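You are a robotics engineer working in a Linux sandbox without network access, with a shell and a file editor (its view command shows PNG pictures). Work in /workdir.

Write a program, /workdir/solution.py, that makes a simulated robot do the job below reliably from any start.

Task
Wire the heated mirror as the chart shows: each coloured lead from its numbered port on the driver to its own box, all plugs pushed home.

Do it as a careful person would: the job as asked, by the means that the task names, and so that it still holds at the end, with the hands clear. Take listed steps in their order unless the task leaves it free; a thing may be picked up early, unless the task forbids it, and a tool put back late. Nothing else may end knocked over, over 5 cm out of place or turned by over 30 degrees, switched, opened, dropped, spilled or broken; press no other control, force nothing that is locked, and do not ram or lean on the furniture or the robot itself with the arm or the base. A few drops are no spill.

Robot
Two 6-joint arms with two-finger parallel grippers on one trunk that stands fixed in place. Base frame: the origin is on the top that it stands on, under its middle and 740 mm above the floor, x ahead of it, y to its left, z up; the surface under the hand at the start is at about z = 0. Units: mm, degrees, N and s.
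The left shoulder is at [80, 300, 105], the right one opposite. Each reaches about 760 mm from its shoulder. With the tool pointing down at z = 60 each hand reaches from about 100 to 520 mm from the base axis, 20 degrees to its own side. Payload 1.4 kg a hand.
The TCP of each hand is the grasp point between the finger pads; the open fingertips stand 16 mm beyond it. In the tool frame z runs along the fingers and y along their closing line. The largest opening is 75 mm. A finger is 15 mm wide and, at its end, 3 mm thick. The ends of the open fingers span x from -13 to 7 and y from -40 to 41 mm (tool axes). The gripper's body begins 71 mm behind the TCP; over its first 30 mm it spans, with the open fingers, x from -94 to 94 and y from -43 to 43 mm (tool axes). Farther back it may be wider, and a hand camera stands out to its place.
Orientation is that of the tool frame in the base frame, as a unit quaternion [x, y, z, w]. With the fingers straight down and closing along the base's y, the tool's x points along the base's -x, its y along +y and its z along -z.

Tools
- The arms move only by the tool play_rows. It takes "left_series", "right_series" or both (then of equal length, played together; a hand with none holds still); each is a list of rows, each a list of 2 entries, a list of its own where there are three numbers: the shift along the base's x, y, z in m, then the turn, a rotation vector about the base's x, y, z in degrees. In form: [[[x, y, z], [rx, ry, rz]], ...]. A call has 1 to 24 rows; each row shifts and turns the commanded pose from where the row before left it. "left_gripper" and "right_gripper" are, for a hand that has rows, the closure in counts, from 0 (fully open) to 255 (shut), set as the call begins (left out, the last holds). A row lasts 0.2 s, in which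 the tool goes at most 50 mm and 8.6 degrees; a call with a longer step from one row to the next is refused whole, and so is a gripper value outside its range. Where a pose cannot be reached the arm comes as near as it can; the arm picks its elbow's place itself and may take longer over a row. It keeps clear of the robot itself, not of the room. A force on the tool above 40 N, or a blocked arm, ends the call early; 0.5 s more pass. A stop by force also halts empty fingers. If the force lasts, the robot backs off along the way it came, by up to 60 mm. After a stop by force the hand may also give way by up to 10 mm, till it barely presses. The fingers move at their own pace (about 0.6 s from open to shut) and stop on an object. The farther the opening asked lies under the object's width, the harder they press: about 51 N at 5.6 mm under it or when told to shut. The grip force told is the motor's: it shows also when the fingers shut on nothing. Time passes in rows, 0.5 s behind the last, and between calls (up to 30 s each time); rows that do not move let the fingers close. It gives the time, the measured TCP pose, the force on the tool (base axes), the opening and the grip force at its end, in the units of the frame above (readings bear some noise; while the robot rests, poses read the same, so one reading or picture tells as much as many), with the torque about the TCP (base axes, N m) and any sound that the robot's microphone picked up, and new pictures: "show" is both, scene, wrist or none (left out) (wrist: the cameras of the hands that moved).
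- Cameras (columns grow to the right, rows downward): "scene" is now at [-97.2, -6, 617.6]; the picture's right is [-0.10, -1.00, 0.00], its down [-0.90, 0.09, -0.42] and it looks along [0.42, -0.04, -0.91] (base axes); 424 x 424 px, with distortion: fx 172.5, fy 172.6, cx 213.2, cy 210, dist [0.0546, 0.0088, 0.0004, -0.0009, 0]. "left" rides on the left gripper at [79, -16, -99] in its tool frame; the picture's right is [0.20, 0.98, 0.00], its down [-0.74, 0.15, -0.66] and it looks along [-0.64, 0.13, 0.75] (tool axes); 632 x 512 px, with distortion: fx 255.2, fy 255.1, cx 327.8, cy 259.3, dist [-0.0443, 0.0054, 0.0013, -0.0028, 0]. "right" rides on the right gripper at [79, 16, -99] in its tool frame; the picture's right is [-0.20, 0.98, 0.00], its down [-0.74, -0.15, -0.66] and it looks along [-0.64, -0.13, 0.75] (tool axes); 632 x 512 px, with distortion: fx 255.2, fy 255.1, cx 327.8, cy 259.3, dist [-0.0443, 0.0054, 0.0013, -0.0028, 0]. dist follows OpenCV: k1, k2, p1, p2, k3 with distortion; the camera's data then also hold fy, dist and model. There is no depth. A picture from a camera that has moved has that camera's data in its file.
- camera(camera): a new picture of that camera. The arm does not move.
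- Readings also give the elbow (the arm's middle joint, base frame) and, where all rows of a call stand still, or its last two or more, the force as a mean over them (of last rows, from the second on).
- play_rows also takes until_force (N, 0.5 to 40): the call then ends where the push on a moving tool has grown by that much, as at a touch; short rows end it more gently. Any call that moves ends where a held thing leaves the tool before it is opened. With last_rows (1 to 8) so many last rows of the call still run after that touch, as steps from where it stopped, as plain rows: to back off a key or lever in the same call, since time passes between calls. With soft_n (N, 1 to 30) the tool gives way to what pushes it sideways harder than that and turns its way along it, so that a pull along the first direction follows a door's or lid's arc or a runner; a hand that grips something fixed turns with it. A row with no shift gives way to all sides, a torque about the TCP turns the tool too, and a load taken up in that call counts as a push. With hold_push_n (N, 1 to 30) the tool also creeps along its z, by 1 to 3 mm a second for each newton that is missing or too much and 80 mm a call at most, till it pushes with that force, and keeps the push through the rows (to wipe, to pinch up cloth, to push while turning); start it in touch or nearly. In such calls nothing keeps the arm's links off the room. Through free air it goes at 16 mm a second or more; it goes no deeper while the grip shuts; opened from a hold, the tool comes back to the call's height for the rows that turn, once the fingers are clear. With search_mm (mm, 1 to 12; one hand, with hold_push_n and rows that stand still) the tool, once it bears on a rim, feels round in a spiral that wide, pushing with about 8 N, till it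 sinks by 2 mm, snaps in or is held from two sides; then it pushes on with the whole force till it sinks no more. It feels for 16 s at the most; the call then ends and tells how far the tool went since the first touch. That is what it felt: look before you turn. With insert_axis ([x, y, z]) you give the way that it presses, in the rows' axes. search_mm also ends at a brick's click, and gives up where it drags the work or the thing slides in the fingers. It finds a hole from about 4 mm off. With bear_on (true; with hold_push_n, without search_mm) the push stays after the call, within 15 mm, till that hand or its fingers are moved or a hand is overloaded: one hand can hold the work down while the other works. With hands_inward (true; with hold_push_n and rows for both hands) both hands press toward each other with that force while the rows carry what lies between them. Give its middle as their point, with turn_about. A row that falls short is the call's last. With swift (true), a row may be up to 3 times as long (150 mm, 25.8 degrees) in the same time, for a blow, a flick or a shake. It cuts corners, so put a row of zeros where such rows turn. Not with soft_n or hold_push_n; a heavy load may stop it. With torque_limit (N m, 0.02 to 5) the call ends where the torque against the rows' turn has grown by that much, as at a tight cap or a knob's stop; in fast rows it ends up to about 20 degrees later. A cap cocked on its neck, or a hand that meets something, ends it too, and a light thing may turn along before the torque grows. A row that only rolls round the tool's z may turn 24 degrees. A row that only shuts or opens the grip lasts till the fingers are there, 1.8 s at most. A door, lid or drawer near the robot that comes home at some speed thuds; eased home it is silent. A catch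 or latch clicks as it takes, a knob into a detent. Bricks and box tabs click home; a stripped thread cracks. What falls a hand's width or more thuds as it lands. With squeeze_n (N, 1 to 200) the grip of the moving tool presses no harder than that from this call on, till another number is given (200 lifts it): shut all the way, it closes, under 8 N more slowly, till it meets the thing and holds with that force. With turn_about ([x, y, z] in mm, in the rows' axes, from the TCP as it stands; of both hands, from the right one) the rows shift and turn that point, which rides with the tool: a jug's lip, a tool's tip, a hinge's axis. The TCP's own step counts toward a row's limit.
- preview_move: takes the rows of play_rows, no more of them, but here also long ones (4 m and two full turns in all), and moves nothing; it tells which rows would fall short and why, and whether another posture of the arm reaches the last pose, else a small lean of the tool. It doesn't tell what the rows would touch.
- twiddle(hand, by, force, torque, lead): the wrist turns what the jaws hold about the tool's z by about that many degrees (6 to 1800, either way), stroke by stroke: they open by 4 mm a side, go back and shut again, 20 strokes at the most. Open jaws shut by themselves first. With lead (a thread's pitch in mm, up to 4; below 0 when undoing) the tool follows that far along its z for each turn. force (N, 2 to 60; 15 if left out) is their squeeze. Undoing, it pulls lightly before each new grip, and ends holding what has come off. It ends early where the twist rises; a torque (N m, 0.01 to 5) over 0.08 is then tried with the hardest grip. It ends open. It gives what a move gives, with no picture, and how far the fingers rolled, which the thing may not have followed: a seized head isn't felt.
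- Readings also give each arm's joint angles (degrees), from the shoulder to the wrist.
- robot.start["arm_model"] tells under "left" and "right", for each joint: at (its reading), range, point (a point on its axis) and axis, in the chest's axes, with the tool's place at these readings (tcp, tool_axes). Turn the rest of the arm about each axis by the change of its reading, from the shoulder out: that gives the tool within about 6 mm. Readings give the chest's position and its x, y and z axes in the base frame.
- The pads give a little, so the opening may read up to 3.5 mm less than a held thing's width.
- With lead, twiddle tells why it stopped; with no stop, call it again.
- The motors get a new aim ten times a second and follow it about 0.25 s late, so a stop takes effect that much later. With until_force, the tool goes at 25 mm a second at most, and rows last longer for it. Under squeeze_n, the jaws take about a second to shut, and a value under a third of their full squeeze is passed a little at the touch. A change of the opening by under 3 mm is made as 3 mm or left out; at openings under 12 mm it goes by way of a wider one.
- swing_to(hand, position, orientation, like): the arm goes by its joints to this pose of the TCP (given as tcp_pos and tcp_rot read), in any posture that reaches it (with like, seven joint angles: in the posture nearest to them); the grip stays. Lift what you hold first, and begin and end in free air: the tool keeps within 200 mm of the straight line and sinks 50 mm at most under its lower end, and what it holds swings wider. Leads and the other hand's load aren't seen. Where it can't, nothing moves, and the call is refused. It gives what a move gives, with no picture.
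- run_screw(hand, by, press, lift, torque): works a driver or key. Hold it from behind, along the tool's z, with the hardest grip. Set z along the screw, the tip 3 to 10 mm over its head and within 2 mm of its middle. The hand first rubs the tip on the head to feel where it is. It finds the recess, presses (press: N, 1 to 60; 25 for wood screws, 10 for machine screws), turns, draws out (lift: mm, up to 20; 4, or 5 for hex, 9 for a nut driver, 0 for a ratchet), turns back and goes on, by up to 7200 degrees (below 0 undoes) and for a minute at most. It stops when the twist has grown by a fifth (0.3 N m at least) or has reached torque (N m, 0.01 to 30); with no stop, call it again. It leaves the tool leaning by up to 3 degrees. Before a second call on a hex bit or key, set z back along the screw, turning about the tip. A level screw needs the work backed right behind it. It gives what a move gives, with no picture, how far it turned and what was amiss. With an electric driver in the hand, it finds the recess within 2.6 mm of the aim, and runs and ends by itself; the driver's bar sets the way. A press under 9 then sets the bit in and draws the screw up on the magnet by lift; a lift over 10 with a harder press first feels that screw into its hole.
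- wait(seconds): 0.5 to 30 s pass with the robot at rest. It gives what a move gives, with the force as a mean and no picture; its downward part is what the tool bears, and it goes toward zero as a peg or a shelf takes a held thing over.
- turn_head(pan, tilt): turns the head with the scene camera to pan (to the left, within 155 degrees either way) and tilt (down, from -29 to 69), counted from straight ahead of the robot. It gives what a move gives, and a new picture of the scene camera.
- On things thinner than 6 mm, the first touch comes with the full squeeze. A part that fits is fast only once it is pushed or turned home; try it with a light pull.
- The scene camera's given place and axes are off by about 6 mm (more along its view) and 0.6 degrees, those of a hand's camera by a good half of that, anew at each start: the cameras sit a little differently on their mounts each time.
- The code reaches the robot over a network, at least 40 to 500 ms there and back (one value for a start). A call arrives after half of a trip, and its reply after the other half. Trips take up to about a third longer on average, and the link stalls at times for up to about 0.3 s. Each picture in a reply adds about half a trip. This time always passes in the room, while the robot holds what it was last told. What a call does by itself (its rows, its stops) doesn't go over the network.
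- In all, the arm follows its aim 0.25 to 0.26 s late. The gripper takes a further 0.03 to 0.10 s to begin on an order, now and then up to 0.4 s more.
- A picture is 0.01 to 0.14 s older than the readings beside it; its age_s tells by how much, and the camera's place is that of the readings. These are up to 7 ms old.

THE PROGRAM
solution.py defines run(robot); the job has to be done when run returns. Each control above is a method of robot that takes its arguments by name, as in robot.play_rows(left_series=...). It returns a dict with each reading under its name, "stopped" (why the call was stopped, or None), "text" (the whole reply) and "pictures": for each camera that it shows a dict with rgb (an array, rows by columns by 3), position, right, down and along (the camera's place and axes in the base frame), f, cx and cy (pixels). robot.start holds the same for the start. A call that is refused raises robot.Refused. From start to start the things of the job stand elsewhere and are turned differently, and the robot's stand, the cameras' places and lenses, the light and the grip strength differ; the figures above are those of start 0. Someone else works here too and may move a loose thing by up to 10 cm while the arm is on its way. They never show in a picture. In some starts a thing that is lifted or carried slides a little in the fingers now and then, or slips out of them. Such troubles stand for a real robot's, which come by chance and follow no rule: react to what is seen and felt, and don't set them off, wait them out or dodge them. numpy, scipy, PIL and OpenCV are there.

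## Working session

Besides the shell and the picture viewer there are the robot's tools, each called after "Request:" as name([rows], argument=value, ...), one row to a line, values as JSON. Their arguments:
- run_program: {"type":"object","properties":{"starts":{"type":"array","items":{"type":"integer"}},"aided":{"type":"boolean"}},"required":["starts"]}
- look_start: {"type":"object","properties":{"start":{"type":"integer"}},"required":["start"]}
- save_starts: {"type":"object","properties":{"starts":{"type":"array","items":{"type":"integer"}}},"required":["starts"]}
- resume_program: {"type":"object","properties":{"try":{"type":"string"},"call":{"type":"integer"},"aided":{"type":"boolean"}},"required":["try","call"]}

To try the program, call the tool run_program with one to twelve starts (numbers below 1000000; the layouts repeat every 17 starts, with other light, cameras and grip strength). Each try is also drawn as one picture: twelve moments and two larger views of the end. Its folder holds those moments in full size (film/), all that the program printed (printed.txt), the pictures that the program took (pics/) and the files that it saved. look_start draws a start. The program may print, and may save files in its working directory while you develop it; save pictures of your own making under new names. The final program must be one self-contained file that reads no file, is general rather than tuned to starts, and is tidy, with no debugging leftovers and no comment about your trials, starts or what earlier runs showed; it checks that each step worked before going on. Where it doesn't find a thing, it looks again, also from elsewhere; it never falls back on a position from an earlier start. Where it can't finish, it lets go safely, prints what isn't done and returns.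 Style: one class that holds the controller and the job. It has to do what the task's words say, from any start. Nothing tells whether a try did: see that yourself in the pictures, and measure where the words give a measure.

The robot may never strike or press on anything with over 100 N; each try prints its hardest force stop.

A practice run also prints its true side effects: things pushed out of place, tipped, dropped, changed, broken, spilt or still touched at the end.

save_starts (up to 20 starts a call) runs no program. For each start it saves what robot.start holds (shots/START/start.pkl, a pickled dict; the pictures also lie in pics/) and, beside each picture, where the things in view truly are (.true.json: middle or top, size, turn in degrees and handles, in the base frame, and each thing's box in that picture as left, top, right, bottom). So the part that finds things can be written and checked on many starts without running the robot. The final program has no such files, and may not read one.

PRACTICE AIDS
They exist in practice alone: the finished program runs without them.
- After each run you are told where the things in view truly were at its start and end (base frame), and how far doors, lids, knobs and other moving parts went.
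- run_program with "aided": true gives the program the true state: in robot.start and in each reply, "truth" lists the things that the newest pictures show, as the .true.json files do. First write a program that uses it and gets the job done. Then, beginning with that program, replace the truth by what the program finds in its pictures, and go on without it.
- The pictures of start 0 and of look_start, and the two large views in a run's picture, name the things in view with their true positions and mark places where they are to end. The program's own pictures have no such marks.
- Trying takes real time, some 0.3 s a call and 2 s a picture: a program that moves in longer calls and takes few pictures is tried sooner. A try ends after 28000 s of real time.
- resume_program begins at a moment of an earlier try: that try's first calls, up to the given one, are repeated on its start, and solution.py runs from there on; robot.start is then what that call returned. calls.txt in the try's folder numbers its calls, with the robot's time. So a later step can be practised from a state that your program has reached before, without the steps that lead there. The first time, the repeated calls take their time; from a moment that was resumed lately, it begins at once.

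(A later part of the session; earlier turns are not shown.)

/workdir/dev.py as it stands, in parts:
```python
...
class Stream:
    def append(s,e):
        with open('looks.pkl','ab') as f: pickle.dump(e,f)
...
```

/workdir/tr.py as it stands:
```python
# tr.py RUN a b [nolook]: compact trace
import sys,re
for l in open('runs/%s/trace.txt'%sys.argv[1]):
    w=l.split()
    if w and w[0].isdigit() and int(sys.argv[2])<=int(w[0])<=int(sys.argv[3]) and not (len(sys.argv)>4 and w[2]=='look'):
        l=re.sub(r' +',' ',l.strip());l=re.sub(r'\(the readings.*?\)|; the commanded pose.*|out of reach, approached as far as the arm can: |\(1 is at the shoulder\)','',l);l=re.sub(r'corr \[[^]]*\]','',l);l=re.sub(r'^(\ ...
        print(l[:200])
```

```bash
cd /workdir && python3 tr.py 039_start35 872 910 nolook | cut -c1-190; echo; python3 tr.py 039_start42 300 740 nolook | grep -v " at \[" | cut -c1-190
```

```text
874 ADVANCE red HEATER
879 seek red calls 5 [-22. 117.9 20.8 -1.5 73.4] [(270, -15, 21, 164.0, 90)]
879 plan red HEATER from [-22. 117.9 73.4] [inf 1.2 inf 1.2 inf inf inf 1.9 inf inf inf 2.8 3.5 inf] 1 END lean -30
883 plug [276.8 -19.2 21.5 -0. -4. 73.9] [(270, -15, 21, 164.0, 90)]
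883 plan red HEATER from [-22. 117.6 73.8] [inf 1.9 inf 1.2 inf inf inf 1.9 inf inf inf 2.8 3.5 inf] 3 END lean -10
885 plug [276.6 -19.2 22.9 0. -11.2 74.5] [(270, -15, 21, 164.0, 90)]
888 took left 1 gap 16.2 calls 3 [-5.6 0. -3.6]
888 slacken gap 16.2 [-21.2 117.3 22.9 0.4 -11.2 74.3]
888 LAY red left 1 [-80. 15. 144.]
895 haul ok 6 maxlag 6
896 at [-22.9 -1. 45.1 4.6 7.7 0.3] true [-24.6 -1.9 42.5] 76 held [ 1. 0.3 -1.9 1.7]
896 SETBACK the left arm cannot reach its goal
896 LAY red left 1 [-80. 15. 144.]
899 haul ok 2 maxlag 5
900 at [-22.2 1.9 52.1 6.3 11. 0.4] true [-24.1 0.9 49.5] 73 held [ 0.9 0.4 -1.4 3. ]
904 ADVANCE red HEATER
906 seek red calls 2 [-58.4 17.2 21.3 4.2 133.2] [(236, -117, 22, -140.0, 85)]
906 plan red HEATER from [-58.4 17.2 133.2] [inf 1.7 inf 1.2 inf inf inf 1.9 2.6 2.9 2.8 2.8 3.4 3.8] 3 END lean -10
910 plug [ 240.4 -120.3 21.9 0. 6. 133.1] [(236, -117, 22, -140.0, 85)]
910 plan red HEATER from [-58.4 16.6 133. ] [inf 1.7 inf 1.9 inf inf inf 1.9 2.6 2.9 2.8 2.8 3.4 3.8] 1 END lean -30

302 HEARD snap
302 push 14 snap
302 SEATED 1 [ 316.5 -164.3 5.9]
305 ADVANCE yellow LAMP A
314 endings LAMP A [0.8 inf 1.6 inf 1.3 1.2 inf 2.1 inf inf inf 8.2 1.8 inf] [ 0 0 0 0 0 0 0 42 0 0 0 0 20 0] calls 9
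316 seek yellow calls 2 [ -99.5 -300.4 6.4 -2. -102.1] [(248, -481, 7, -18.0, 90)]
316 plan yellow LAMP A from [ -99.5 -300.4 -102.1] [inf inf inf inf inf inf inf inf inf inf inf inf 5.3 inf] 12 END lean 20
318 plug [ 247.9 -472.6 7.2 0. 2.2 -96.1] [(248, -481, 7, -18.0, 90)]
318 plan yellow LAMP A from [ -99.8 -299.7 -101.9] [inf inf inf inf inf inf inf 5.4 inf 3.7 inf inf 6. inf] 9 [-95. -15. 108.]
321 plug [ 248.1 -474.7 7. 0. -0.3 -96.1] [(248, -481, 7, -18.0, 90)]
321 plan yellow LAMP A from [ -99.8 -301.8 -102. ] [inf inf inf inf inf inf inf inf inf inf inf inf 6. inf] 12 END lean 20
324 plug [ 248.1 -472.1 7.7 0. 4.1 -96.3] [(248, -481, 7, -18.0, 90)]
324 plan yellow LAMP A from [ -99.6 -299.2 -102.2] [inf inf inf inf inf inf inf 5.1 inf 4.2 inf inf 6.7 inf] 9 [-95. -15. 108.]
324 NOTE TOW yellow [ -99.6 -299.2 -102.2]
326 towplan right len 70 cost 0.2 [ -76.6 -233.4 2. 62.3] [-40. 90. 90.]
330 slacken gap 2.0 [ -82.7 -231.1 5.1 1.1 0. 61.9]
338 haul ok 6 maxlag 3
341 towed [(380, -106, 34, 95.0, 90), (281, -161, 19, -32.0, 90)]
341 ADVANCE yellow LAMP A
343 seek yellow calls 2 [ -38.4 15.1 18.3 0.1 -108.9] [(281, -161, 19, -31.0, 90)]
343 plan yellow LAMP A from [ -38.4 15.1 -108.9] [3.8 inf inf inf 4.8 inf inf inf 3.2 3.5 3.4 inf inf 4.5] 8 [-95. 0. 108.]
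345 plug [ 275.8 -154.1 20.3 0. -9.7 -104. ] [(281, -161, 19, -31.0, 90)]
345 plan yellow LAMP A from [ -39.4 14.1 -109.9] [3.8 inf inf inf 4.8 4.7 inf inf 3.9 3.5 3.4 inf inf inf] 10 [-95. 0. 108.]
347 plug [ 275.9 -153.7 19.3 0. -5.6 -103.4] [(281, -161, 19, -31.0, 90)]
350 took right 8 gap 12.0 calls 3 [-5. 0. -5.3]
350 slacken gap 12.0 [ -39.9 14.5 19.3 0.4 -5.6 -108.8]
350 LAY yellow right 8 [-95. 0. 108.]
361 haul ok 10 maxlag 3
367 ADVANCE yellow LAMP A
369 seek yellow calls 2 [-95.6 -1.3 19.5 6.7 165.7] [(225, -182, 19, 81.0, 90)]
369 plan yellow LAMP A from [-95.6 -1.3 165.7] [inf inf inf 3.4 inf 5. inf inf 3.2 3.5 3.4 inf inf 4.4] 8 [-95. 60. 108.]
371 plug [ 221.1 -175.6 19.2 0. -2.5 172.3] [(225, -182, 19, 81.0, 90)]
371 plan yellow LAMP A from [-95.9 -1.7 166.3] [inf inf inf inf inf inf inf inf 3.9 3.5 3.4 inf inf 4.4] 10 [-95. 60. 120.]
373 plug [ 220.8 -175.1 19.3 0. -2.5 171.6] [(225, -182, 19, 81.0, 90)]
376 took right 8 gap 12.0 calls 3 [-3.9 0. -5.1]
376 slacken gap 12.0 [-96.5 -2.4 19.3 0.2 -2.5 165.9]
376 LAY yellow right 8 [-95. 60. 108.]
383 haul ok 6 maxlag 3
389 ADVANCE yellow LAMP A
391 seek yellow calls 2 [-105.6 38.2 19.2 5. 114.1] [(213, -144, 19, 29.0, 90)]
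391 plan yellow LAMP A from [-105.6 38.2 114.1] [inf 3.2 inf 3.4 inf inf inf 2.1 3.2 3.5 3.6 3.8 2.3 4.4] 7 END lean 42
393 plug [ 207.1 -137.6 19.3 0. -3.5 121.6] [(213, -144, 19, 29.0, 90)]
393 plan yellow LAMP A from [-105.8 37.4 115.6] [inf inf inf 3.4 inf inf inf 2.8 3.2 3.5 3.5 3.8 2.3 4.4] 12 END lean 20
395 plug [ 207.4 -138.1 19.3 -0. -3.8 122. ] [(213, -144, 19, 29.0, 90)]
398 took right 7 gap 12.0 calls 3 [-5.3 0. -5.3]
398 slacken gap 12.0 [-104.6 37. 19.3 0.1 -3.8 115.8]
398 INSERT yellow right 7 LAMP A lean 42 mirror [ 316.2 -163.6 5.9] [(321, -173, 27, -86.0, 0)]
407 haul ok 8 maxlag 6
417 braced left [-29.9 158.1 12.8] tilt 15 calls 5
437 LINEUP FAILED
437 FAILED LAMP A [ 315.9 -163.3 5.9]
440 LAY yellow right 7 [ 10. 150. -12.]
446 haul ok 5 maxlag 2
452 ADVANCE yellow LAMP A
454 seek yellow calls 2 [ -6.5 144. 25.5 27.8 80. ] [(303, -30, 30, 150.0, 45)]
454 plan yellow LAMP A from [ -6.5 144. 80. ] [inf 3.5 1.9 3.6 inf inf 4.9 2.6 inf inf inf 4.2 inf inf] 2 END lean 0
458 plug [295.3 -24.4 21. 0. 1.8 86.4] [(303, -30, 30, 150.0, 45)]
458 plan yellow LAMP A from [ -6.9 140.7 80.5] [inf 3.5 inf 3.7 inf inf inf 2.6 inf inf inf 4.2 2.3 inf] 12 END lean 20
463 LOST yellow [295.3 -24.4 21. 0. 1.8 86.4] [(380, -106, 34, 95.0, 91), (303, -30, 30, 150.0, 45)]
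463 ADVANCE yellow LAMP A
465 seek yellow calls 2 [ -5.7 143.5 24.6 22. 84. ] [(303, -30, 30, 150.0, 45)]
465 plan yellow LAMP A from [ -5.7 143.5 84. ] [inf 3.4 2.6 3.6 inf inf 5. 2.6 inf inf inf 4.2 3.2 inf] 2 END lean 0
469 plug [296. -24. 23.5 0. 14.3 86.5] [(303, -30, 30, 150.0, 45)]
469 plan yellow LAMP A from [ -6.8 141.5 80.7] [inf 3.5 3.3 3.6 inf inf inf 2.6 inf inf inf 4.2 3. inf] 7 END lean 42
471 plug [296.3 -24.1 22. 0. -6.4 88. ] [(303, -30, 30, 150.0, 45)]
471 SETBACK the left arm cannot reach its goal
473 ADVANCE yellow LAMP A
476 seek yellow calls 3 [ -5.8 143.5 25.2 26.8 84.4] [(303, -30, 30, 150.0, 45)]
476 plan yellow LAMP A from [ -5.8 143.5 84.4] [inf 3.4 3.3 3.6 inf inf 5.1 2.6 inf inf inf 4.2 inf inf] 7 END lean 42
476 NOTE TOW yellow [ -5.8 143.5 84.4]
478 towplan right len 120 cost 0.0 [14.7 57.3 14. 12.7] [-20. -50. -90.]
482 slacken gap 2.4 [15.1 56.7 17. -0.2 -0.4 12.7]
485 haul SNAG 2 maxlag 30
488 SETBACK the right hand was held back, as by a cord
489 ADVANCE yellow LAMP A
491 seek yellow calls 2 [ -8.9 138. 26.9 38.7 82.7] [(298, -38, 29, 145.0, 48)]
491 plan yellow LAMP A from [ -8.9 138. 82.7] [inf 3.5 1.9 3.6 inf inf 5.1 3.1 inf inf inf 4.2 inf inf] 2 END lean 0
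495 plug [293.4 -31.9 24.2 0. 19. 89. ] [(298, -38, 29, 145.0, 48)]
495 plan yellow LAMP A from [ -9.4 134.6 83.1] [inf 3.4 2.6 3.6 inf inf inf 2.6 inf inf inf 4.2 2.3 inf] 12 END lean 20
497 plug [293.8 -31.8 21.3 -0. -3.4 93.9] [(298, -38, 29, 145.0, 48)]
497 SETBACK the left arm cannot reach its goal
499 ADVANCE yellow LAMP A
502 seek yellow calls 3 [ -8.8 137.8 27.2 41. 81.2] [(298, -38, 29, 145.0, 48)]
502 plan yellow LAMP A from [ -8.8 137.8 81.2] [inf 3.5 2.6 3.6 inf inf 5.1 inf inf inf inf 4.2 inf inf] 2 END lean 0
506 plug [292.5 -32.4 24.4 0. 19.1 88.6] [(298, -38, 29, 145.0, 48)]
506 plan yellow LAMP A from [ -9.3 134.6 82.5] [inf 3.4 3.3 3.6 inf inf inf 2.6 inf inf inf 4.2 2.3 inf] 12 END lean 20
508 plug [292.5 -31.8 24.8 -0. 21.6 89.4] [(298, -38, 29, 145.0, 48)]
513 took left 2 gap 17.5 calls 5 [-6.1 0. -3.5]
513 slacken gap 17.5 [ -9.3 135.2 24.8 -0.4 21.6 83.1]
513 LAY yellow left 2 [ 10. 150. 24.]
520 haul ok 6 maxlag 2
526 ADVANCE yellow LAMP A
531 seek yellow calls 5 [-12.3 142.7 25.9 30.3 58.2] [(294, -34, 27, 111.0, 61)]
531 plan yellow LAMP A from [-12.3 142.7 58.2] [0.9 3.5 2.4 3.6 2.4 1.7 5.1 2.6 inf inf inf 4.2 inf inf] 0 END lean 0
535 plug [287.7 -25.2 25.6 0. 28.1 64.5] [(294, -34, 27, 111.0, 61)]
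535 plan yellow LAMP A from [-12.4 142.7 58.1] [1.7 3.5 2.4 3.6 2.5 1.7 5.1 2.6 inf inf inf 4.2 inf inf] 5 END lean 0
537 plug [287.4 -25.3 25.5 0. 27.8 64.1] [(294, -34, 27, 111.0, 61)]
540 took left 0 gap 16.5 calls 3 [-4.4 0. -4.7]
540 slacken gap 16.5 [-12.6 142.9 25.5 -0.3 27.8 57.7]
540 LAY yellow left 0 [ 10. 150. -12.]
548 haul ok 7 maxlag 6
554 ADVANCE yellow LAMP A
559 seek yellow calls 5 [ 6.5 157.9 21.6 15.6 17.2] [(311, -17, 23, 46.0, 73)]
559 plan yellow LAMP A from [ 6.5 157.9 17.2] [1.3 3.5 2.4 4.2 1.8 1.7 5. 2.6 inf inf inf 4.2 2.3 inf] 0 END lean 0
563 plug [304.6 -7.1 20.7 0. 13.9 23.8] [(311, -17, 23, 46.0, 73)]
563 plan yellow LAMP A from [ 7.3 158.4 17.3] [2. 3.5 2.4 4.1 1.8 1.7 5.1 2.6 inf inf inf 4.2 2.3 inf] 5 END lean 0
565 plug [305. -7. 19.7 -0. 6.3 24.5] [(311, -17, 23, 46.0, 73)]
574 took left 0 gap 12.0 calls 9 [-6.2 0. -3.1]
574 slacken gap 12.0 [ 8.5 155.6 19.7 -0.5 6.3 17.7]
574 INSERT yellow left 0 LAMP A lean 0 mirror [ 315.1 -164.8 6.5] [(319, -174, 27, -85.0, 0)]
579 haul ok 4 maxlag 4
588 braced right [-28.9 -38.5 11.1] tilt 0 calls 4
601 push 14
605 STUCK
616 SETBACK the fingers did not close on the yellow plug
618 ADVANCE yellow LAMP A
621 seek yellow calls 3 [ 15.3 160.2 23. 22.1 15.2] [(320, -14, 24, 28.0, 66)]
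621 plan yellow LAMP A from [ 15.3 160.2 15.2] [1.8 3.9 2.4 inf 1.8 1.7 5. 2.6 inf inf inf 4.2 inf inf] 5 END lean 0
625 plug [312.6 -3.8 20.1 -0. 11.2 21.8] [(320, -14, 24, 28.0, 66)]
625 plan yellow LAMP A from [ 15.8 159.9 15.3] [1.8 3.5 2.4 4.2 1.8 2.4 5.1 2.6 inf inf inf 4.2 2.3 inf] 0 END lean 0
627 plug [312.7 -3.5 21.3 0. 18. 20.4] [(320, -14, 24, 28.0, 66)]
636 took left 5 gap 12.0 calls 9 [-5.2 0. -3.5]
636 slacken gap 12.0 [ 16.1 160.3 21.4 0.3 18.1 13.6]
636 INSERT yellow left 5 LAMP A lean 0 mirror [ 314.2 -163.8 6.7] [(319, -174, 27, -85.0, 0)]
642 haul ok 5 maxlag 4
643 FAILED LAMP A [ 314.4 -163.8 6.7]
643 LAY yellow left 5 [ -5. 120. 48.]
649 haul ok 5 maxlag 5
655 ADVANCE yellow LAMP A
660 seek yellow calls 5 [ -3.9 116.3 22.8 25.2 16.7] [(304, -59, 24, 20.0, 66)]
660 plan yellow LAMP A from [ -3.9 116.3 16.7] [1.8 3.5 2.4 inf 1.8 2.2 5.2 2.6 inf inf inf 4.2 inf inf] 0 END lean 0
664 plug [297.5 -49.7 21.8 0. 22. 22.6] [(304, -59, 24, 20.0, 66)]
664 plan yellow LAMP A from [ -3.8 116.1 15.9] [2.5 3.5 2.4 inf 1.8 2.2 5.3 2.6 inf inf inf 4.2 2.5 inf] 4 END lean 0
666 plug [297.2 -50.2 22.7 0. 22.1 21.9] [(304, -59, 24, 20.0, 66)]
669 took left 0 gap 12.0 calls 3 [-4.8 0. -3.7]
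669 slacken gap 12.0 [ -4. 115.1 22.7 0.1 22.2 15.5]
669 INSERT yellow left 0 LAMP A lean 0 mirror [ 314.6 -164.9 6.7] [(319, -174, 27, -85.0, 0)]
674 haul ok 4 maxlag 3
683 braced right [-30.4 -40.4 10.6] tilt 0 calls 4
694 push 14
698 STUCK
709 SETBACK the fingers did not close on the yellow plug
711 ADVANCE yellow LAMP A
714 seek yellow calls 3 [ 13.7 164. 23.1 24.4 32.8] [(318, -11, 24, 38.0, 63)]
714 plan yellow LAMP A from [ 13.7 164. 32.8] [2.3 3.5 2.4 3.9 1.8 2.2 5.2 2.6 inf inf inf 4.2 inf inf] 4 END lean 0
718 plug [310.4 1. 21.2 -0. 23.2 39.1] [(318, -11, 24, 38.0, 63)]
718 plan yellow LAMP A from [ 14.7 164.5 32.4] [2.3 3.5 2.4 3.9 2.5 2.2 5.2 2.6 inf inf inf 4.2 inf inf] 5 END lean 0
720 plug [310.2 0.4 20. 0. 10.6 37.1] [(318, -11, 24, 38.0, 63)]
727 took left 4 gap 12.2 calls 7 [-5. 0. -4.]
727 slacken gap 12.2 [ 15.4 162.5 20. -0.4 10.6 30.5]
727 INSERT yellow left 4 LAMP A lean 0 mirror [ 314.1 -164.2 6.7] [(319, -174, 27, -85.0, 0)]
733 haul ok 5 maxlag 6
734 FAILED LAMP A [ 314.4 -164.2 6.7]
734 LAY yellow left 4 [-65. 75. 24.]
734 SETBACK the left arm cannot reach its goal
734 CRASH l') | <run_path>.Setback: the left arm cannot reach its goal | | During handling of the above exception, another exception occurred: | | Traceback (most recent call last): | File "
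734 END 3 real 3008 s cpu 277
```

```bash
cd /workdir && cat show.py; python3 tr.py 039_start42 405 440 | cut -c1-170;  python3 tr.py 039_start42 580 617 | cut -c1-170; python3 show.py 039_start42 343 391 454 531 602 621
```

```text
# show.py run n1 n2 ... : hand pictures with fitted mirror drawn
import sys
from dv import *
ims=[];run=None
for a in sys.argv[1:]:
    if '_' in a: L=looks(a);continue
    e=min([e for e in L if e['hand']!='scene'],key=lambda e:abs(e['n']-int(a)));v=lview(e);im=bgr(v)
    drawmirror(im,v,inv(e['camera'])@e['mirror'],1)
    if e['held']: drawplug(im,v,e['tic']@e['held']['pose'],e['held']['colour'],1)
    cv2.putText(im,'%d %s %s'%(e['n'],e['hand'],e['reg']),(5,20),0,.6,(255,0,255),2);ims.append(im[:400,40:600])
sheet(ims,min(len(ims),3),'v/a.png')
407 haul ok 8 maxlag 6
408 look r 76 0.89  F [-7.5, -2.7, -2.3] gap 12.0
408 at [-37.1 -2.7 36.8 42.2 0.7 0.6] true [-36.9 -1.6 36. ] 87 held [-0.7 0.1 -0.2 0.9]
410 look r 73 0.88  F [-0.5, -0.7, 0.6] gap 12.0
410 at [-31.5 1.3 4.7 42.1 -0.1 -0. ] true [-31.7 2. 4. ] 88 held [-0.2 -0.1 -0.6 -0.4]
412 look r 62 0.88  F [-2.0, -0.7, 0.3] gap 12.0
412 at [-27.9 1.3 -2. 41.9 -0.2 -0.1] true [-28.7 1.8 -2. ] 87 held [ 0.3 -0.2 -0.9 -0.6]
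416 look l 110 0.58  F [1.5, -1.4, 2.0] gap 0.0
417 braced left [-29.9 158.1 12.8] tilt 15 calls 5
419 look r 51 0.92  F [-1.2, -0.3, -0.3] gap 12.0
419 at [-16.1 -0. 2.4 42. -0.6 -0.1] true [-16.7 1. 2. ] 88 held [ 0.3 -0.2 -0.7 0.2]
421 look r 50 0.89 NOREG  F [-2.8, -0.8, 0.6] gap 12.0
421 at [-12.4 0.2 1.5 42. -0.6 -0.1] true [-12.7 0.7 1. ] 88 held [ 0.2 -0.3 -0.6 -0. ] NOREG
423 look r 50 0.89 NOREG  F [-2.5, -0.3, 1.7] gap 12.0
423 at [-11.9 -0.4 0.8 42. -0.6 -0.1] true [-12.7 0.7 0. ] 88 held [ 0.4 -0.3 -0.7 0.5] NOREG
425 look r 47 0.90 NOREG  F [-2.5, -0.8, 0.0] gap 12.0
425 at [-11.7 0.1 0.5 42. -0.5 -0.1] true [-11.7 0.6 0. ] 88 held [ 0.4 -0.3 -0.7 0.2] NOREG
427 look r 47 0.90 NOREG  F [-1.2, -0.7, 0.5] gap 12.0
427 at [-11.6 -0. 0.6 42. -0.5 -0.1] true [-11.7 0.6 0. ] 88 held [ 0.2 -0.3 -0.5 0.5] NOREG
429 look r 44 0.89 NOREG  F [-2.0, -2.0, -0.4] gap 12.0
429 at [-11.2 0.5 1.5 42. -0.5 -0.1] true [-11.7 0.6 1. ] 88 held [ 0.1 -0.3 -0.4 0.8] NOREG
431 look r 44 0.89 NOREG  F [-0.1, 0.4, 0.2] gap 12.0
431 at [-11. 0.3 1.4 41.9 -0.5 -0.3] true [-11.7 0.6 1. ] 88 held [ 0.1 -0.3 -0.5 0.6] NOREG
433 look r 44 0.89 NOREG  F [-0.1, -0.2, 0.0] gap 12.0
433 at [-11.2 0.5 1.5 42. -0.5 -0.1] true [-11.7 0.6 1. ] 88 held [-0. -0.3 -0.3 0.9] NOREG
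435 look r 45 0.90 NOREG  F [0.7, 0.5, 1.0] gap 12.0
435 at [-11.5 -0.3 0.9 42. -0.5 -0.1] true [-11.7 0.6 0. ] 88 held [ 0.1 -0.3 -0.5 0.1] NOREG
437 look r 45 0.89 NOREG  F [-0.1, 0.8, 0.1] gap 12.0
437 at [-11.8 -0. 1. 42. -0.5 -0.1] true [-11.7 0.6 0. ] 88 held [ 0.5 -0.3 -0.8 0.4] NOREG
437 LINEUP FAILED
437 FAILED LAMP A [ 315.9 -163.3 5.9]
440 LAY yellow right 7 [ 10. 150. -12.]
580 look l 128 0.90  F [0.4, -4.2, 2.0] gap 12.0
580 at [-37.9 0. 38.9 0.4 10.5 -0.3] true [-41.1 -0.6 40. ] 78 held [0.3 0.3 0.7 8.1]
582 look l 100 0.86  F [2.9, -8.1, 1.2] gap 12.0
582 at [-31.4 -0. 3. -0.5 0.4 0.1] true [-35.2 -1.1 4. ] 88 held [-0.5 0.3 1.3 8.6]
584 look l 97 0.85  F [-3.7, 4.4, -1.4] gap 12.0
584 at [-29.2 -0. 3.4 -0.3 -0. -0.4] true [-33.2 -1.2 4. ] 89 held [0. 0.8 1. 8.5]
587 look r 318 0.95  F [2.9, -0.4, 1.8] gap 0.0
588 braced right [-28.9 -38.5 11.1] tilt 0 calls 4
590 look l 84 0.82  F [-3.4, 0.8, 1.2] gap 12.0
590 at [-20.7 -1.9 1.8 -0.5 0.2 -0.6] true [-24.3 -3. 3. ] 88 held [0.4 0.9 0.9 8.3]
592 look l 77 0.77  F [-5.1, 3.6, -0.8] gap 12.0
592 at [-18. -0.4 -0.2 -0.5 1.2 -1.1] true [-21.2 -2.3 0. ] 87 held [-0.3 0.9 1.2 8.7]
594 look l 74 0.80  F [-4.5, 2.2, 0.3] gap 12.0
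594 at [-14.7 -1. 1.6 -1. 1.6 -1.3] true [-18.2 -2.6 2. ] 87 held [0.2 0.8 0.9 7.9]
596 look l 73 0.81  F [-6.9, 7.5, -2.0] gap 12.0
596 at [-13.7 -0.5 0.9 -1. 2.2 -1.5] true [-17.1 -1.6 1. ] 87 held [0.4 0.8 0.8 7.8]
598 look l 72 0.82  F [-4.6, 0.8, -0.3] gap 12.0
598 at [-12.8 0.4 1.2 -0.8 2.1 -1.5] true [-16.2 -1.7 2. ] 87 held [0.3 0.9 0.8 7.9]
601 push 14
602 look l 69 0.81  F [-1.8, -2.6, -0.9] gap 12.0
602 at [-8.6 1.3 -1.7 -0.5 4. -1.8] true [-12. -0.1 -1. ] 85 held [0.1 0.9 0.9 7.9]
604 look l 62 0.78  F [0.7, -2.0, 0.4] gap 12.0
604 at [-10.8 5.2 1.4 -0.1 1.3 -0.9] true [-13.7 3.1 2. ] 87 held [0.5 1. 0.7 8.5]
605 STUCK
608 look l 56 0.79  F [-4.2, 5.4, -1.3] gap 28.0
610 look l 60 0.80  F [2.0, -3.1, 2.5] gap 28.0
612 look l 65 0.80  F [1.4, -1.0, 1.3] gap 28.0
616 SETBACK the fingers did not close on the yellow plug
```

View /workdir/v/a.png

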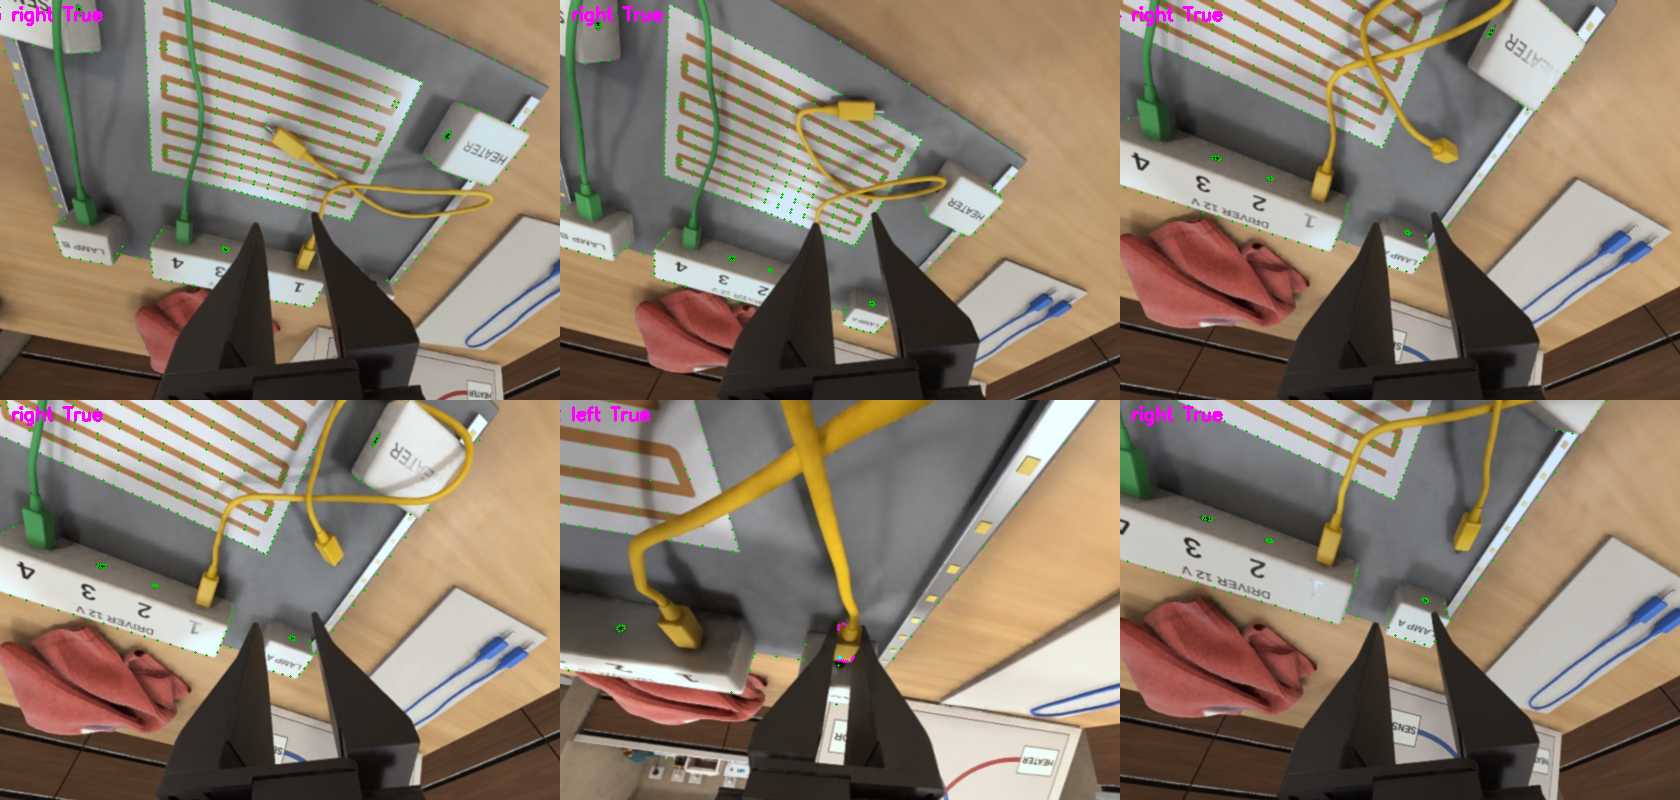

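```bash
cd /workdir && python3 tr.py 039_start41 373 440 nolook | cut -c1-150; echo; python3 tr.py 039_start41 741 935 nolook | grep -v "plug \[" | cut -c1-130
```

```text
373 took right 12 gap 12.0 calls 7 [-4.9 0. -5.2]
373 slacken gap 12.0 [-90.3 49.6 19.6 0. 5.9 107.4]
373 INSERT yellow right 12 1 lean 0 mirror [ 339.5 -139.1 -9.7] [(318, -148, 27, -102.0, 0)]
381 haul ok 7 maxlag 4
382 at [-35.9 1.9 43.2 -0. -0.5 0.4] true [-36.6 3. 43. ] 96 held [ 0.1 -0.1 -0.3 -1.3]
384 at [-33. -1.4 2.9 -0. -0.5 -0.2] true [-32.9 -0.3 2. ] 96 held [-0.5 -0.1 0.4 -3.7]
386 at [-24.3 -0.8 -1. 0.1 -0.5 -0.2] true [-23.9 0.6 -2. ] 96 held [-0.5 -0.2 0.2 -3.7]
391 braced left [-110.3 119.9 11.7] tilt 15 calls 5
393 at [-16.4 1.1 1.4 0.2 -0.9 -0.1] true [-16. 2.3 1. ] 96 held [-0.3 -0.1 0.1 -3.6]
395 at [-13.6 0.1 1.1 0.1 -0.9 -0.2] true [-13.7 0.8 0. ] 96 held [-0.3 -0.1 0.2 -3.6]
398 push 14
399 at [-5.4 -0.3 0.1 0.2 -0. 0.2] true [-5.4 0.5 -1. ] 95 held none
401 push 20
402 at [-5.4 -0.2 0.3 0.2 0.3 0. ] true [-5.4 0.5 -1. ] 94 held none
404 STOP stopped in row 13 (right hand): the force on the tool passed its limit at 40 N 
404 push 26
405 at [-8.7 0.5 2.1 1.2 5.6 -1.5] true [-8.6 0.8 1. ] 89 held [-0.8 0. 0.7 -3.2]
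407 at [-10. 0.8 0.9 1. 2. -1.8] true [-9.8 1.6 0. ] 92 held [-0.4 0. 0.2 -2.9]
408 STUCK
412 took right 12 gap 12.2 calls 3 REGRIP [-3.2 0. -4.8]
414 push 16
415 at [-6.9 0.1 0.2 0.4 -0.1 -0. ] true [-8.6 0.8 -4. ] 102 held none
417 push 22
418 at [-6.4 0.1 0.1 0.2 -0.9 -0. ] true [-7.6 1. -4. ] 103 held none
420 STOP stopped in row 10 (right hand): the force on the tool passed its limit at 40 N 
420 push 30
421 at [-14. -1.8 -0.4 0.3 6.4 -1.3] true [-12.3 -1. -3. ] 96 held [-4.7 0.8 0.6 -1.2]
423 at [-17.7 4.1 -0.2 1.1 3.8 -1. ] true [-16.5 4.3 -3. ] 98 held none
424 STUCK
436 SETBACK the fingers did not close on the yellow plug
437 ADVANCE yellow 1
440 seek yellow calls 3 [53.7 69.8 19.2 -3.6 33.7] [(385, -90, 19, 110.0, 90)]
440 plan yellow 1 from [53.7 69.8 33.7] [1.2 3.2 3. inf 1.6 inf 3.9 2. inf inf inf 1.9 inf inf] 0 END lean -10

741 took right 10 gap 12.0 calls 5 [-5.6 0. -4.5]
741 slacken gap 12.0 [-63.9 -15.4 20.5 -0.1 -20.6 -86. ]
741 INSERT blue right 10 SENSOR lean -20 mirror [ 338. -137.6 -9.3] [(318, -147, 27, -102.0, 0)]
746 haul ok 4 maxlag 5
747 at [-45.3 5.3 39.8 -19. 0.4 -0.1] true [-41.1 5.7 42. ] 70 held [-4.6 0.7 -2.2 0.8]
749 at [-35.7 -3.9 2.5 -20.5 0.6 -0.3] true [-31. -3.4 5. ] 70 held [-5.5 0.8 -3.1 3.2]
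751 at [-28.9 0.1 1.3 -20.1 0.2 0.1] true [-24.8 1. 3. ] 71 held [-4.3 0.3 -2. 1.8]
780 braced left [-29.6 117.6 11.7] tilt 0 calls 29
782 at [-21.8 2.3 0.3 -20.2 0. -0.1] true [-16.9 2.6 2. ] 71 held none
784 at [-17.2 -0.1 0.8 -20.2 0. -0.1] true [-12.4 0.5 3. ] 71 held none
787 push 14
788 at [-13.2 -0.1 1.3 -20.2 2.4 -0.6] true [-8.3 0.4 3. ] 68 held none
790 at [-21. -1.9 1.7 -20.5 0.7 -0.2] true [-16.1 -1.3 3. ] 70 held none
790 FREE
790 felt 0.0 depth 0.0
792 at [-18.8 -0.7 1. -20.4 0.2 -0. ] true [-14.3 0.1 3. ] 71 held none
794 at [-15.9 0.6 1.1 -20.3 0.1 -0. ] true [-11.4 0.7 3. ] 71 held none
797 push 16
798 at [-13.2 2.7 1.7 -20.4 1.9 -0.5] true [-8.9 3.3 3. ] 69 held none
800 at [-22. -1.1 3.1 -20.9 0.9 -0.1] true [-17.3 -0.5 5. ] 70 held none
800 FREE
800 felt -0.1 depth -0.1
802 at [-18.6 1.4 1.5 -20.6 0.2 0.1] true [-13.8 2.3 3. ] 71 held none
804 at [-17.1 2.7 1.3 -20.4 0.3 0. ] true [-12. 3.7 3. ] 71 held none
806 at [-15.6 2.7 1.1 -20.4 0.2 0.1] true [-11.1 3.9 3. ] 71 held none
808 at [-15.6 2.7 1.5 -20.3 0.3 0.1] true [-11.1 3.9 3. ] 71 held none
810 at [-14.5 0.7 1.1 -20.4 0.2 0.1] true [-9.5 1.2 3. ] 71 held none
813 push 16
814 at [-13.3 0.4 0.8 -20.4 1.8 -0.3] true [-8.5 1.4 2. ] 69 held none
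816 at [-22. -2.3 2.2 -20.6 0.5 -0.3] true [-17.1 -1.5 4. ] 70 held none
816 FREE
816 felt -0.2 depth -0.1
818 at [-18.7 0. 1.3 -20.3 0.1 -0.2] true [-14.3 0.1 3. ] 71 held none
820 at [-17. 0.5 0.9 -20.2 0.2 -0.2] true [-12.6 1.5 3. ] 71 held none
822 at [-15.4 -0.7 1.4 -20.1 0.2 -0.2] true [-11.2 -0.2 3. ] 71 held none
825 push 16
826 at [-13. -1.6 0.9 -20.4 1.9 -0.4] true [-9. -0.8 2. ] 69 held none
828 at [-22.5 -4.9 1.2 -20.8 0.5 -0.1] true [-17.6 -3.7 3. ] 70 held none
828 FREE
828 felt -0.0 depth 0.2
830 at [-18.7 1. 1.4 -20.2 0. 0.1] true [-13.6 1.3 3. ] 71 held none
832 at [-16.4 2.6 1.2 -20.1 0.1 0. ] true [-12. 3.7 3. ] 71 held none
834 at [-16.8 0.7 1.8 -20. -0. 0. ] true [-11.6 1.7 4. ] 71 held none
837 push 16
838 at [-13.1 -1.5 1.8 -20.4 1.2 -0.3] true [-9. -0.8 3. ] 70 held none
840 at [-22.8 -3. 2.3 -20.6 -0.1 0.1] true [-17.8 -2.7 4. ] 71 held none
840 FREE
840 felt 0.1 depth 0.1
840 FAILED SENSOR [ 337.3 -137.7 -9.2]
842 LAY blue right 10 [-35. 0. -84.]
848 haul ok 5 maxlag 3
849 at [-21.2 -2.3 48.8 -0.2 -0.1 0.4] true [-17.5 -2.6 50.5] 70 held [-4.8 0.8 -2. 2.5]
851 at [-10.7 0.8 13. 0.4 0.6 -0.2] true [-7.7 -0.6 15.5] 70 held [-5.4 1.1 -3.4 3.9]
854 ADVANCE blue SENSOR
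856 seek blue calls 2 [-31.4 -15.4 22.4 20. -21.8] [(286, -157, 22, 55.0, 73)]
856 plan blue SENSOR from [-31.4 -15.4 -21.8] [inf inf inf inf inf inf inf 3. inf 2.7 inf 4.1 1.9 4.4] 12 END lean -20
858 plan blue SENSOR from [-31.3 -15.4 -22.6] [inf inf inf inf 4. inf inf 3. 2.3 2.7 inf 4.1 2.6 4.5] 8 END lean 0
863 took right 12 gap 12.0 calls 3 [-5.5 0. -5.8]
863 slacken gap 12.0 [-31.6 -17. 20.9 -0.5 14.5 -23.2]
863 INSERT blue right 12 SENSOR lean -20 mirror [ 338.3 -137.5 -9.3] [(318, -147, 27, -102.0, 0)]
869 haul ok 5 maxlag 4
870 at [-41.8 4.3 38.9 -15. 5.5 -0. ] true [-40.1 5.9 41. ] 84 held [ 0.1 -0.4 -0.4 2.1]
872 at [-34.1 -1. 3.4 -19.8 -0.5 -0.1] true [-32.8 0.3 5. ] 90 held [ 0. -1. -0.6 0.8]
874 at [-29.1 0.8 0.8 -20.1 0.4 0. ] true [-28.1 2.3 2. ] 89 held [-3.3 0.3 3.7 9.5]
910 SETBACK the free hand cannot hold the mirror
910 LAY blue right 12 [-35. 0. -60.]
915 haul ok 4 maxlag 4
916 at [-21.7 -3.7 49.2 -0.6 0.4 0.1] true [-20.8 -3.5 51.5] 90 held [ 0.1 -0.5 -0.8 3.2]
918 at [-12.5 -0. 11.4 0. 0. -0.1] true [-11.4 -0.3 13.5] 90 held [-0.3 -0.6 -0.6 2.5]
922 ADVANCE blue SENSOR
924 seek blue calls 2 [-32.1 -6.1 22. 18.4 -24. ] [(287, -148, 21, 52.0, 77)]
924 plan blue SENSOR from [-32.1 -6.1 -24. ] [inf inf inf inf 4. inf inf 3.1 2.1 2.7 inf 4.1 2.4 4.4] 8 END lean 0
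926 plan blue SENSOR from [-32.3 -5.5 -25.7] [inf inf inf inf 3.8 inf inf 3.1 2.4 2.7 inf 4.1 2.4 4.5] 12 END lean -20
931 took right 8 gap 12.0 calls 3 [-4.3 0. -3. ]
931 slacken gap 12.0 [-31.8 -5.6 21.1 0.4 12.2 -25.6]
931 INSERT blue right 8 SENSOR lean 0 mirror [ 338.4 -137.3 -9.4] [(318, -147, 27, -102.0, 0)]
```

```bash
cd /workdir && python3 tr.py 039_start49 195 240 | cut -c1-130; cat ev.py
```

```text
197 haul ok 5 maxlag 4
198 look l 128 0.89  F [-0.1, -0.7, -0.7] gap 11.9
198 at [-38.9 0.3 40.8 1. 0.7 0. ] true [-35. 0.5 39. ] 89 held [-0.5 -0.1 0.3 0.4]
200 look l 97 0.86  F [-0.1, -0.5, 1.3] gap 11.9
200 at [-30.8 -0.1 5.6 0.1 -0.2 0.3] true [-27. -0.7 4. ] 90 held [ 0.1 0.1 -0.1 -0.2]
202 look l 85 0.84  F [-1.3, 0.0, 0.7] gap 11.9
202 at [-24.6 0.6 -0.3 -0. -0.3 -0. ] true [-21. 0.2 -3. ] 90 held [ 0.7 0.3 -0.4 -0.1]
206 look r 368 0.87  F [0.8, 0.9, 1.7] gap 0.0
207 braced right [-69.4 40.2 14.5] tilt 31 calls 5
209 look l 71 0.85  F [-2.4, -0.1, -0.7] gap 11.9
209 at [-17.3 0.8 -0.6 0.1 -0.2 0.1] true [-14. 0.1 -3. ] 89 held [ 0.8 0.2 -0.4 -0. ]
211 look l 68 0.85  F [-3.7, 1.3, -1.5] gap 11.9
211 at [-11. -0.4 2.2 -0. -0.6 0.2] true [-8. -1. 0.] 90 held [ 0.8 0.3 -0.2 0.9]
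213 look l 68 0.87  F [-2.3, 1.3, 0.6] gap 11.9
213 at [-10.8 0.5 2.9 -0. -0.7 0.2] true [-7. -0. 1.] 91 held [ 0.7 0.2 -0.2 -0.6]
215 look l 68 0.85  F [0.7, 0.6, 1.9] gap 11.9
215 at [-10.7 0.7 2.9 -0. -0.7 0.2] true [-7. -0. 1.] 91 held [ 1. 0.5 -0.3 -0.5]
217 look l 67 0.86  F [1.5, 0.3, 4.3] gap 11.9
217 at [-10.8 0.7 2.6 -0. -0.8 0.3] true [-7. -0. 0.] 91 held [ 1. 0.4 -0.5 -1.1]
219 look l 68 0.87  F [1.4, 0.0, 6.3] gap 11.9
219 at [-10.6 0.5 2.6 0.1 -0.8 0.2] true [-7. -0. 0.] 91 held [ 1. 0.3 -0.4 -0.6]
221 look l 66 0.86  F [0.8, 0.9, 6.7] gap 11.9
221 at [-10.7 0.4 2.3 0.3 -1.5 0.4] true [-7. -0. 0.] 92 held [ 0.7 0.2 -0.2 -1. ]
223 look l 67 0.87  F [-0.3, 0.5, 6.7] gap 11.9
223 at [-10.8 0.6 2.2 0.3 -1.5 0.4] true [-7. -0. 0.] 92 held [ 0.7 0.4 -0.2 -0.9]
225 look l 64 0.84  F [0.1, 1.6, 8.0] gap 11.9
225 at [-10.8 0.5 2.2 0.5 -1.7 0.4] true [-7. -0. 0.] 92 held [ 0.4 0.3 0.1 -0.4]
227 look l 63 0.86  F [-0.1, 1.1, 9.0] gap 11.9
227 at [-10.9 0.6 1.9 0.5 -2.1 0.5] true [-7. -0. 0.] 92 held [ 1. 0.4 -0.4 -0.9]
227 LINEUP FAILED
227 FAILED LAMP A [286.8 31.5 0.8]
230 LAY yellow left 0 [ 10. 150. 60.]
233 haul SNAG 2 maxlag 21
236 SETBACK the left hand was held back, as by a cord
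237 ADVANCE yellow LAMP A
239 look l 408 0.92  F [2.9, -3.2, 2.4] gap 28.1
239 seek yellow calls 2 [ 41.4 146.9 19.8 -6.9 -0.2] [(320, 176, 24, 92.0, 73)]
239 plan yellow LAMP A from [ 41.4 146.9 -0.2] [inf inf inf inf inf 1.5 inf inf inf inf inf inf inf inf] 5 END lean 0
239 NOTE TOW yellow [ 41.4 146.9 -0.2]
# ev.py RUN [from to]: one line per advance
import re,sys
def sq(s): return re.sub(r'\.(?=[ \]])','',re.sub(r' +',' ',s).replace('[ ','[').replace(' ]',']'))
def ints(s): return '(%s)'%','.join('%d'%round(float(x)) for x in re.findall(r'-?\d+\.?\d*',s))
a,b=(int(sys.argv[2]),int(sys.argv[3])) if len(sys.argv)>2 else (0,9999)
line='';last=None;rep=0
def flush():
    global line,last,rep
    k=re.sub(r'^\d+ |\(.*?\)','',line)
    if k==last and 'SEATED' not in k: rep+=1
    else:
        if rep: print('   ... x%d'%rep)
        rep=0
        if line: print(line)
    last=k;line=''
for l in open('runs/%s/trace.txt'%sys.argv[1]):
    w=l.split()
    if not w or not w[0].isdigit() or not a<=int(w[0])<=b: continue
    k=w[2]
    if k=='ADVANCE': flush();line='%s %s>%s'%(w[0],w[3][:3],''.join(w[4:]))
    elif k=='seek': m=re.search(r'\[(.*?)\]',l).group(1).split();line+=' @'+ints(' '.join([m[0],m[1],m[4]]))
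    elif k=='LAY': line+=' LAY %s%d%s'%(w[4][0],int(w[5])%4,ints(re.search(r'\[(.*?)\]',l).group(1)))
    elif k=='INSERT': line+=' INS %s%d/%s'%(w[4][0],int(w[5])%4,w[w.index('lean')+1])
    elif k=='push': line+=' p'+w[3]
    elif k in('SEATED','FAILED','LOST','LINEUP','CARRIED','INSPECT','STOP','TEXT','FREE','STUCK'): line+=' '+k
    elif k in('SETBACK','CRASH','END','NOTE'): line+=' '+k+' '+' '.join(w[3:])[-60:]
    elif k=='depth' and 'INSPECT' in line: line+=' '+w[-1]
flush();flush()
```

```bash
cd /workdir && cat > t71.py <<'E'
# stats: lying pitch at take, in-hand pitch error and depth error at first push, outcome
import glob,re,sys
import numpy as np
def nums(s): return [float(x) for x in re.findall(r'-?\d+\.?\d*',s)]
rows=[]
for r in sorted(sum([glob.glob('runs/%s_*'%a) for a in sys.argv[1:]],[])):
    cur=None;pl=[]
    for l in open(r+'/trace.txt'):
        w=l.split()
        if len(w)<3: continue
        k=w[2]
        if k=='ADVANCE': pl=[]
        if k in('plug','seek') and '[(' in l:
            a=nums(re.search(r'\[(.*?)\]',l).group(1));t=nums(l[l.index('[('):]);pl.append((a[4] if k=='plug' else a[3],90-t[4]))
        if k=='INSERT': cur=dict(r=r[-2:],n=w[0],c=w[3][:3],g=w[4][0]+str(int(w[5])%7),name=''.join(w[6:w.index('lean')]),pl=pl,ev='',at=None,first=None)
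        if cur is None: continue
        if k=='at':
            m=re.search(r'at \[(.*?)\] true \[(.*?)\] (\d+) held (none|\[.*?\])',l)
            if m: cur['at']=(nums(m.group(1)),nums(m.group(2)),int(m.group(3)),m.group(4))
            if m and m.group(4)!='none' and cur['first'] is None: cur['h']=nums(m.group(4))
        if k=='push':
            if cur['first'] is None: cur['first']=cur['at']
            cur['ev']+=' '+w[3]
        if k in('FREE','STUCK','STOP'): cur['ev']+=' '+k[:2]
        if k in('SEATED','FAILED'):
            if cur['first']:
                e,t,tilt,h=cur['first'];rows.append((cur,e,t,tilt,k))
            cur=None
bad=0
for cur,e,t,tilt,k in rows:
    pe=(90-tilt)-e[4];d=np.array(e[:3])-t
    if 'FR' in cur['ev'] or 'ST' in cur['ev'] or abs(pe)>4.5:
        print(cur['r'],cur['n'],cur['c'],cur['g'],cur['name'],'lying',[(round(a),round(b)) for a,b in cur['pl']],'h',cur.get('h'),'perr %.0f'%pe,'d',np.round(d,1),cur['ev'],k[0]);bad+=1
print(len(rows),bad)
E
python3 t71.py 039
```

```text
18 99 gre l0 4 lying [(2, 0), (11, 0), (-1, 0)] h [-1.1, 0.0, 0.6, -2.7] perr 0 d [-0.5  0.8  0. ]  14 FR 16 S
37 721 blu r1 SENSOR lying [(-5, 2), (-3, 2), (-4, 2)] h [0.2, 0.5, -1.3, -0.2] perr 5 d [-2.2  1.1 -0.2]  14 20 26 S
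39 217 gre r0 LAMPB lying [(1, 0), (-1, 0), (-1, 0)] h [-1.0, -0.1, 1.1, -2.4] perr 1 d [-2.  -0.2  1.5]  14 FR 16 ST 22 ST 16 ST 24 S
39 576 yel l5 LAMPA lying [(7, 0), (3, 0), (-2, 0)] h [0.6, 0.1, -0.5, 0.1] perr 1 d [ 1.2 -0.4 -0.4]  14 20 ST 26 S
40 676 red l3 HEATER lying [(6, 2), (4, 2), (4, 2)] h [1.3, 0.4, 1.3, -2.6] perr -2 d [ 0.8 -0.7  0.4]  14 20 26 ST 16 22 30 ST 16 24 33 S
41 573 yel l0 LAMPA lying [(3, 0), (3, 0), (0, 0)] h [0.5, 0.2, 0.3, -2.2] perr 0 d [ 0.  -0.7  1.4]  14 20 ST 26 S
41 741 blu r3 SENSOR lying [(-4, 2), (-1, 2), (-21, 2)] h [-4.3, 0.3, -2.0, 1.8] perr 19 d [-4.8 -0.6 -2.2]  14 FR 16 FR 16 FR 16 FR 16 FR F
44 979 blu r3 SENSOR lying [] h None perr 0 d [-2.3 -1.2 -1.4]  14 20 26 ST 16 22 30 ST 16 24 33 ST 16 24 33 ST 16 28 S
49 294 yel l0 LAMPA lying [(0, 0), (-3, 0), (-3, 0)] h [0.7, -0.1, 0.4, 2.2] perr 0 d [-4.3  0.7  3.1]  14 FR 16 FR 16 S
76 9
```

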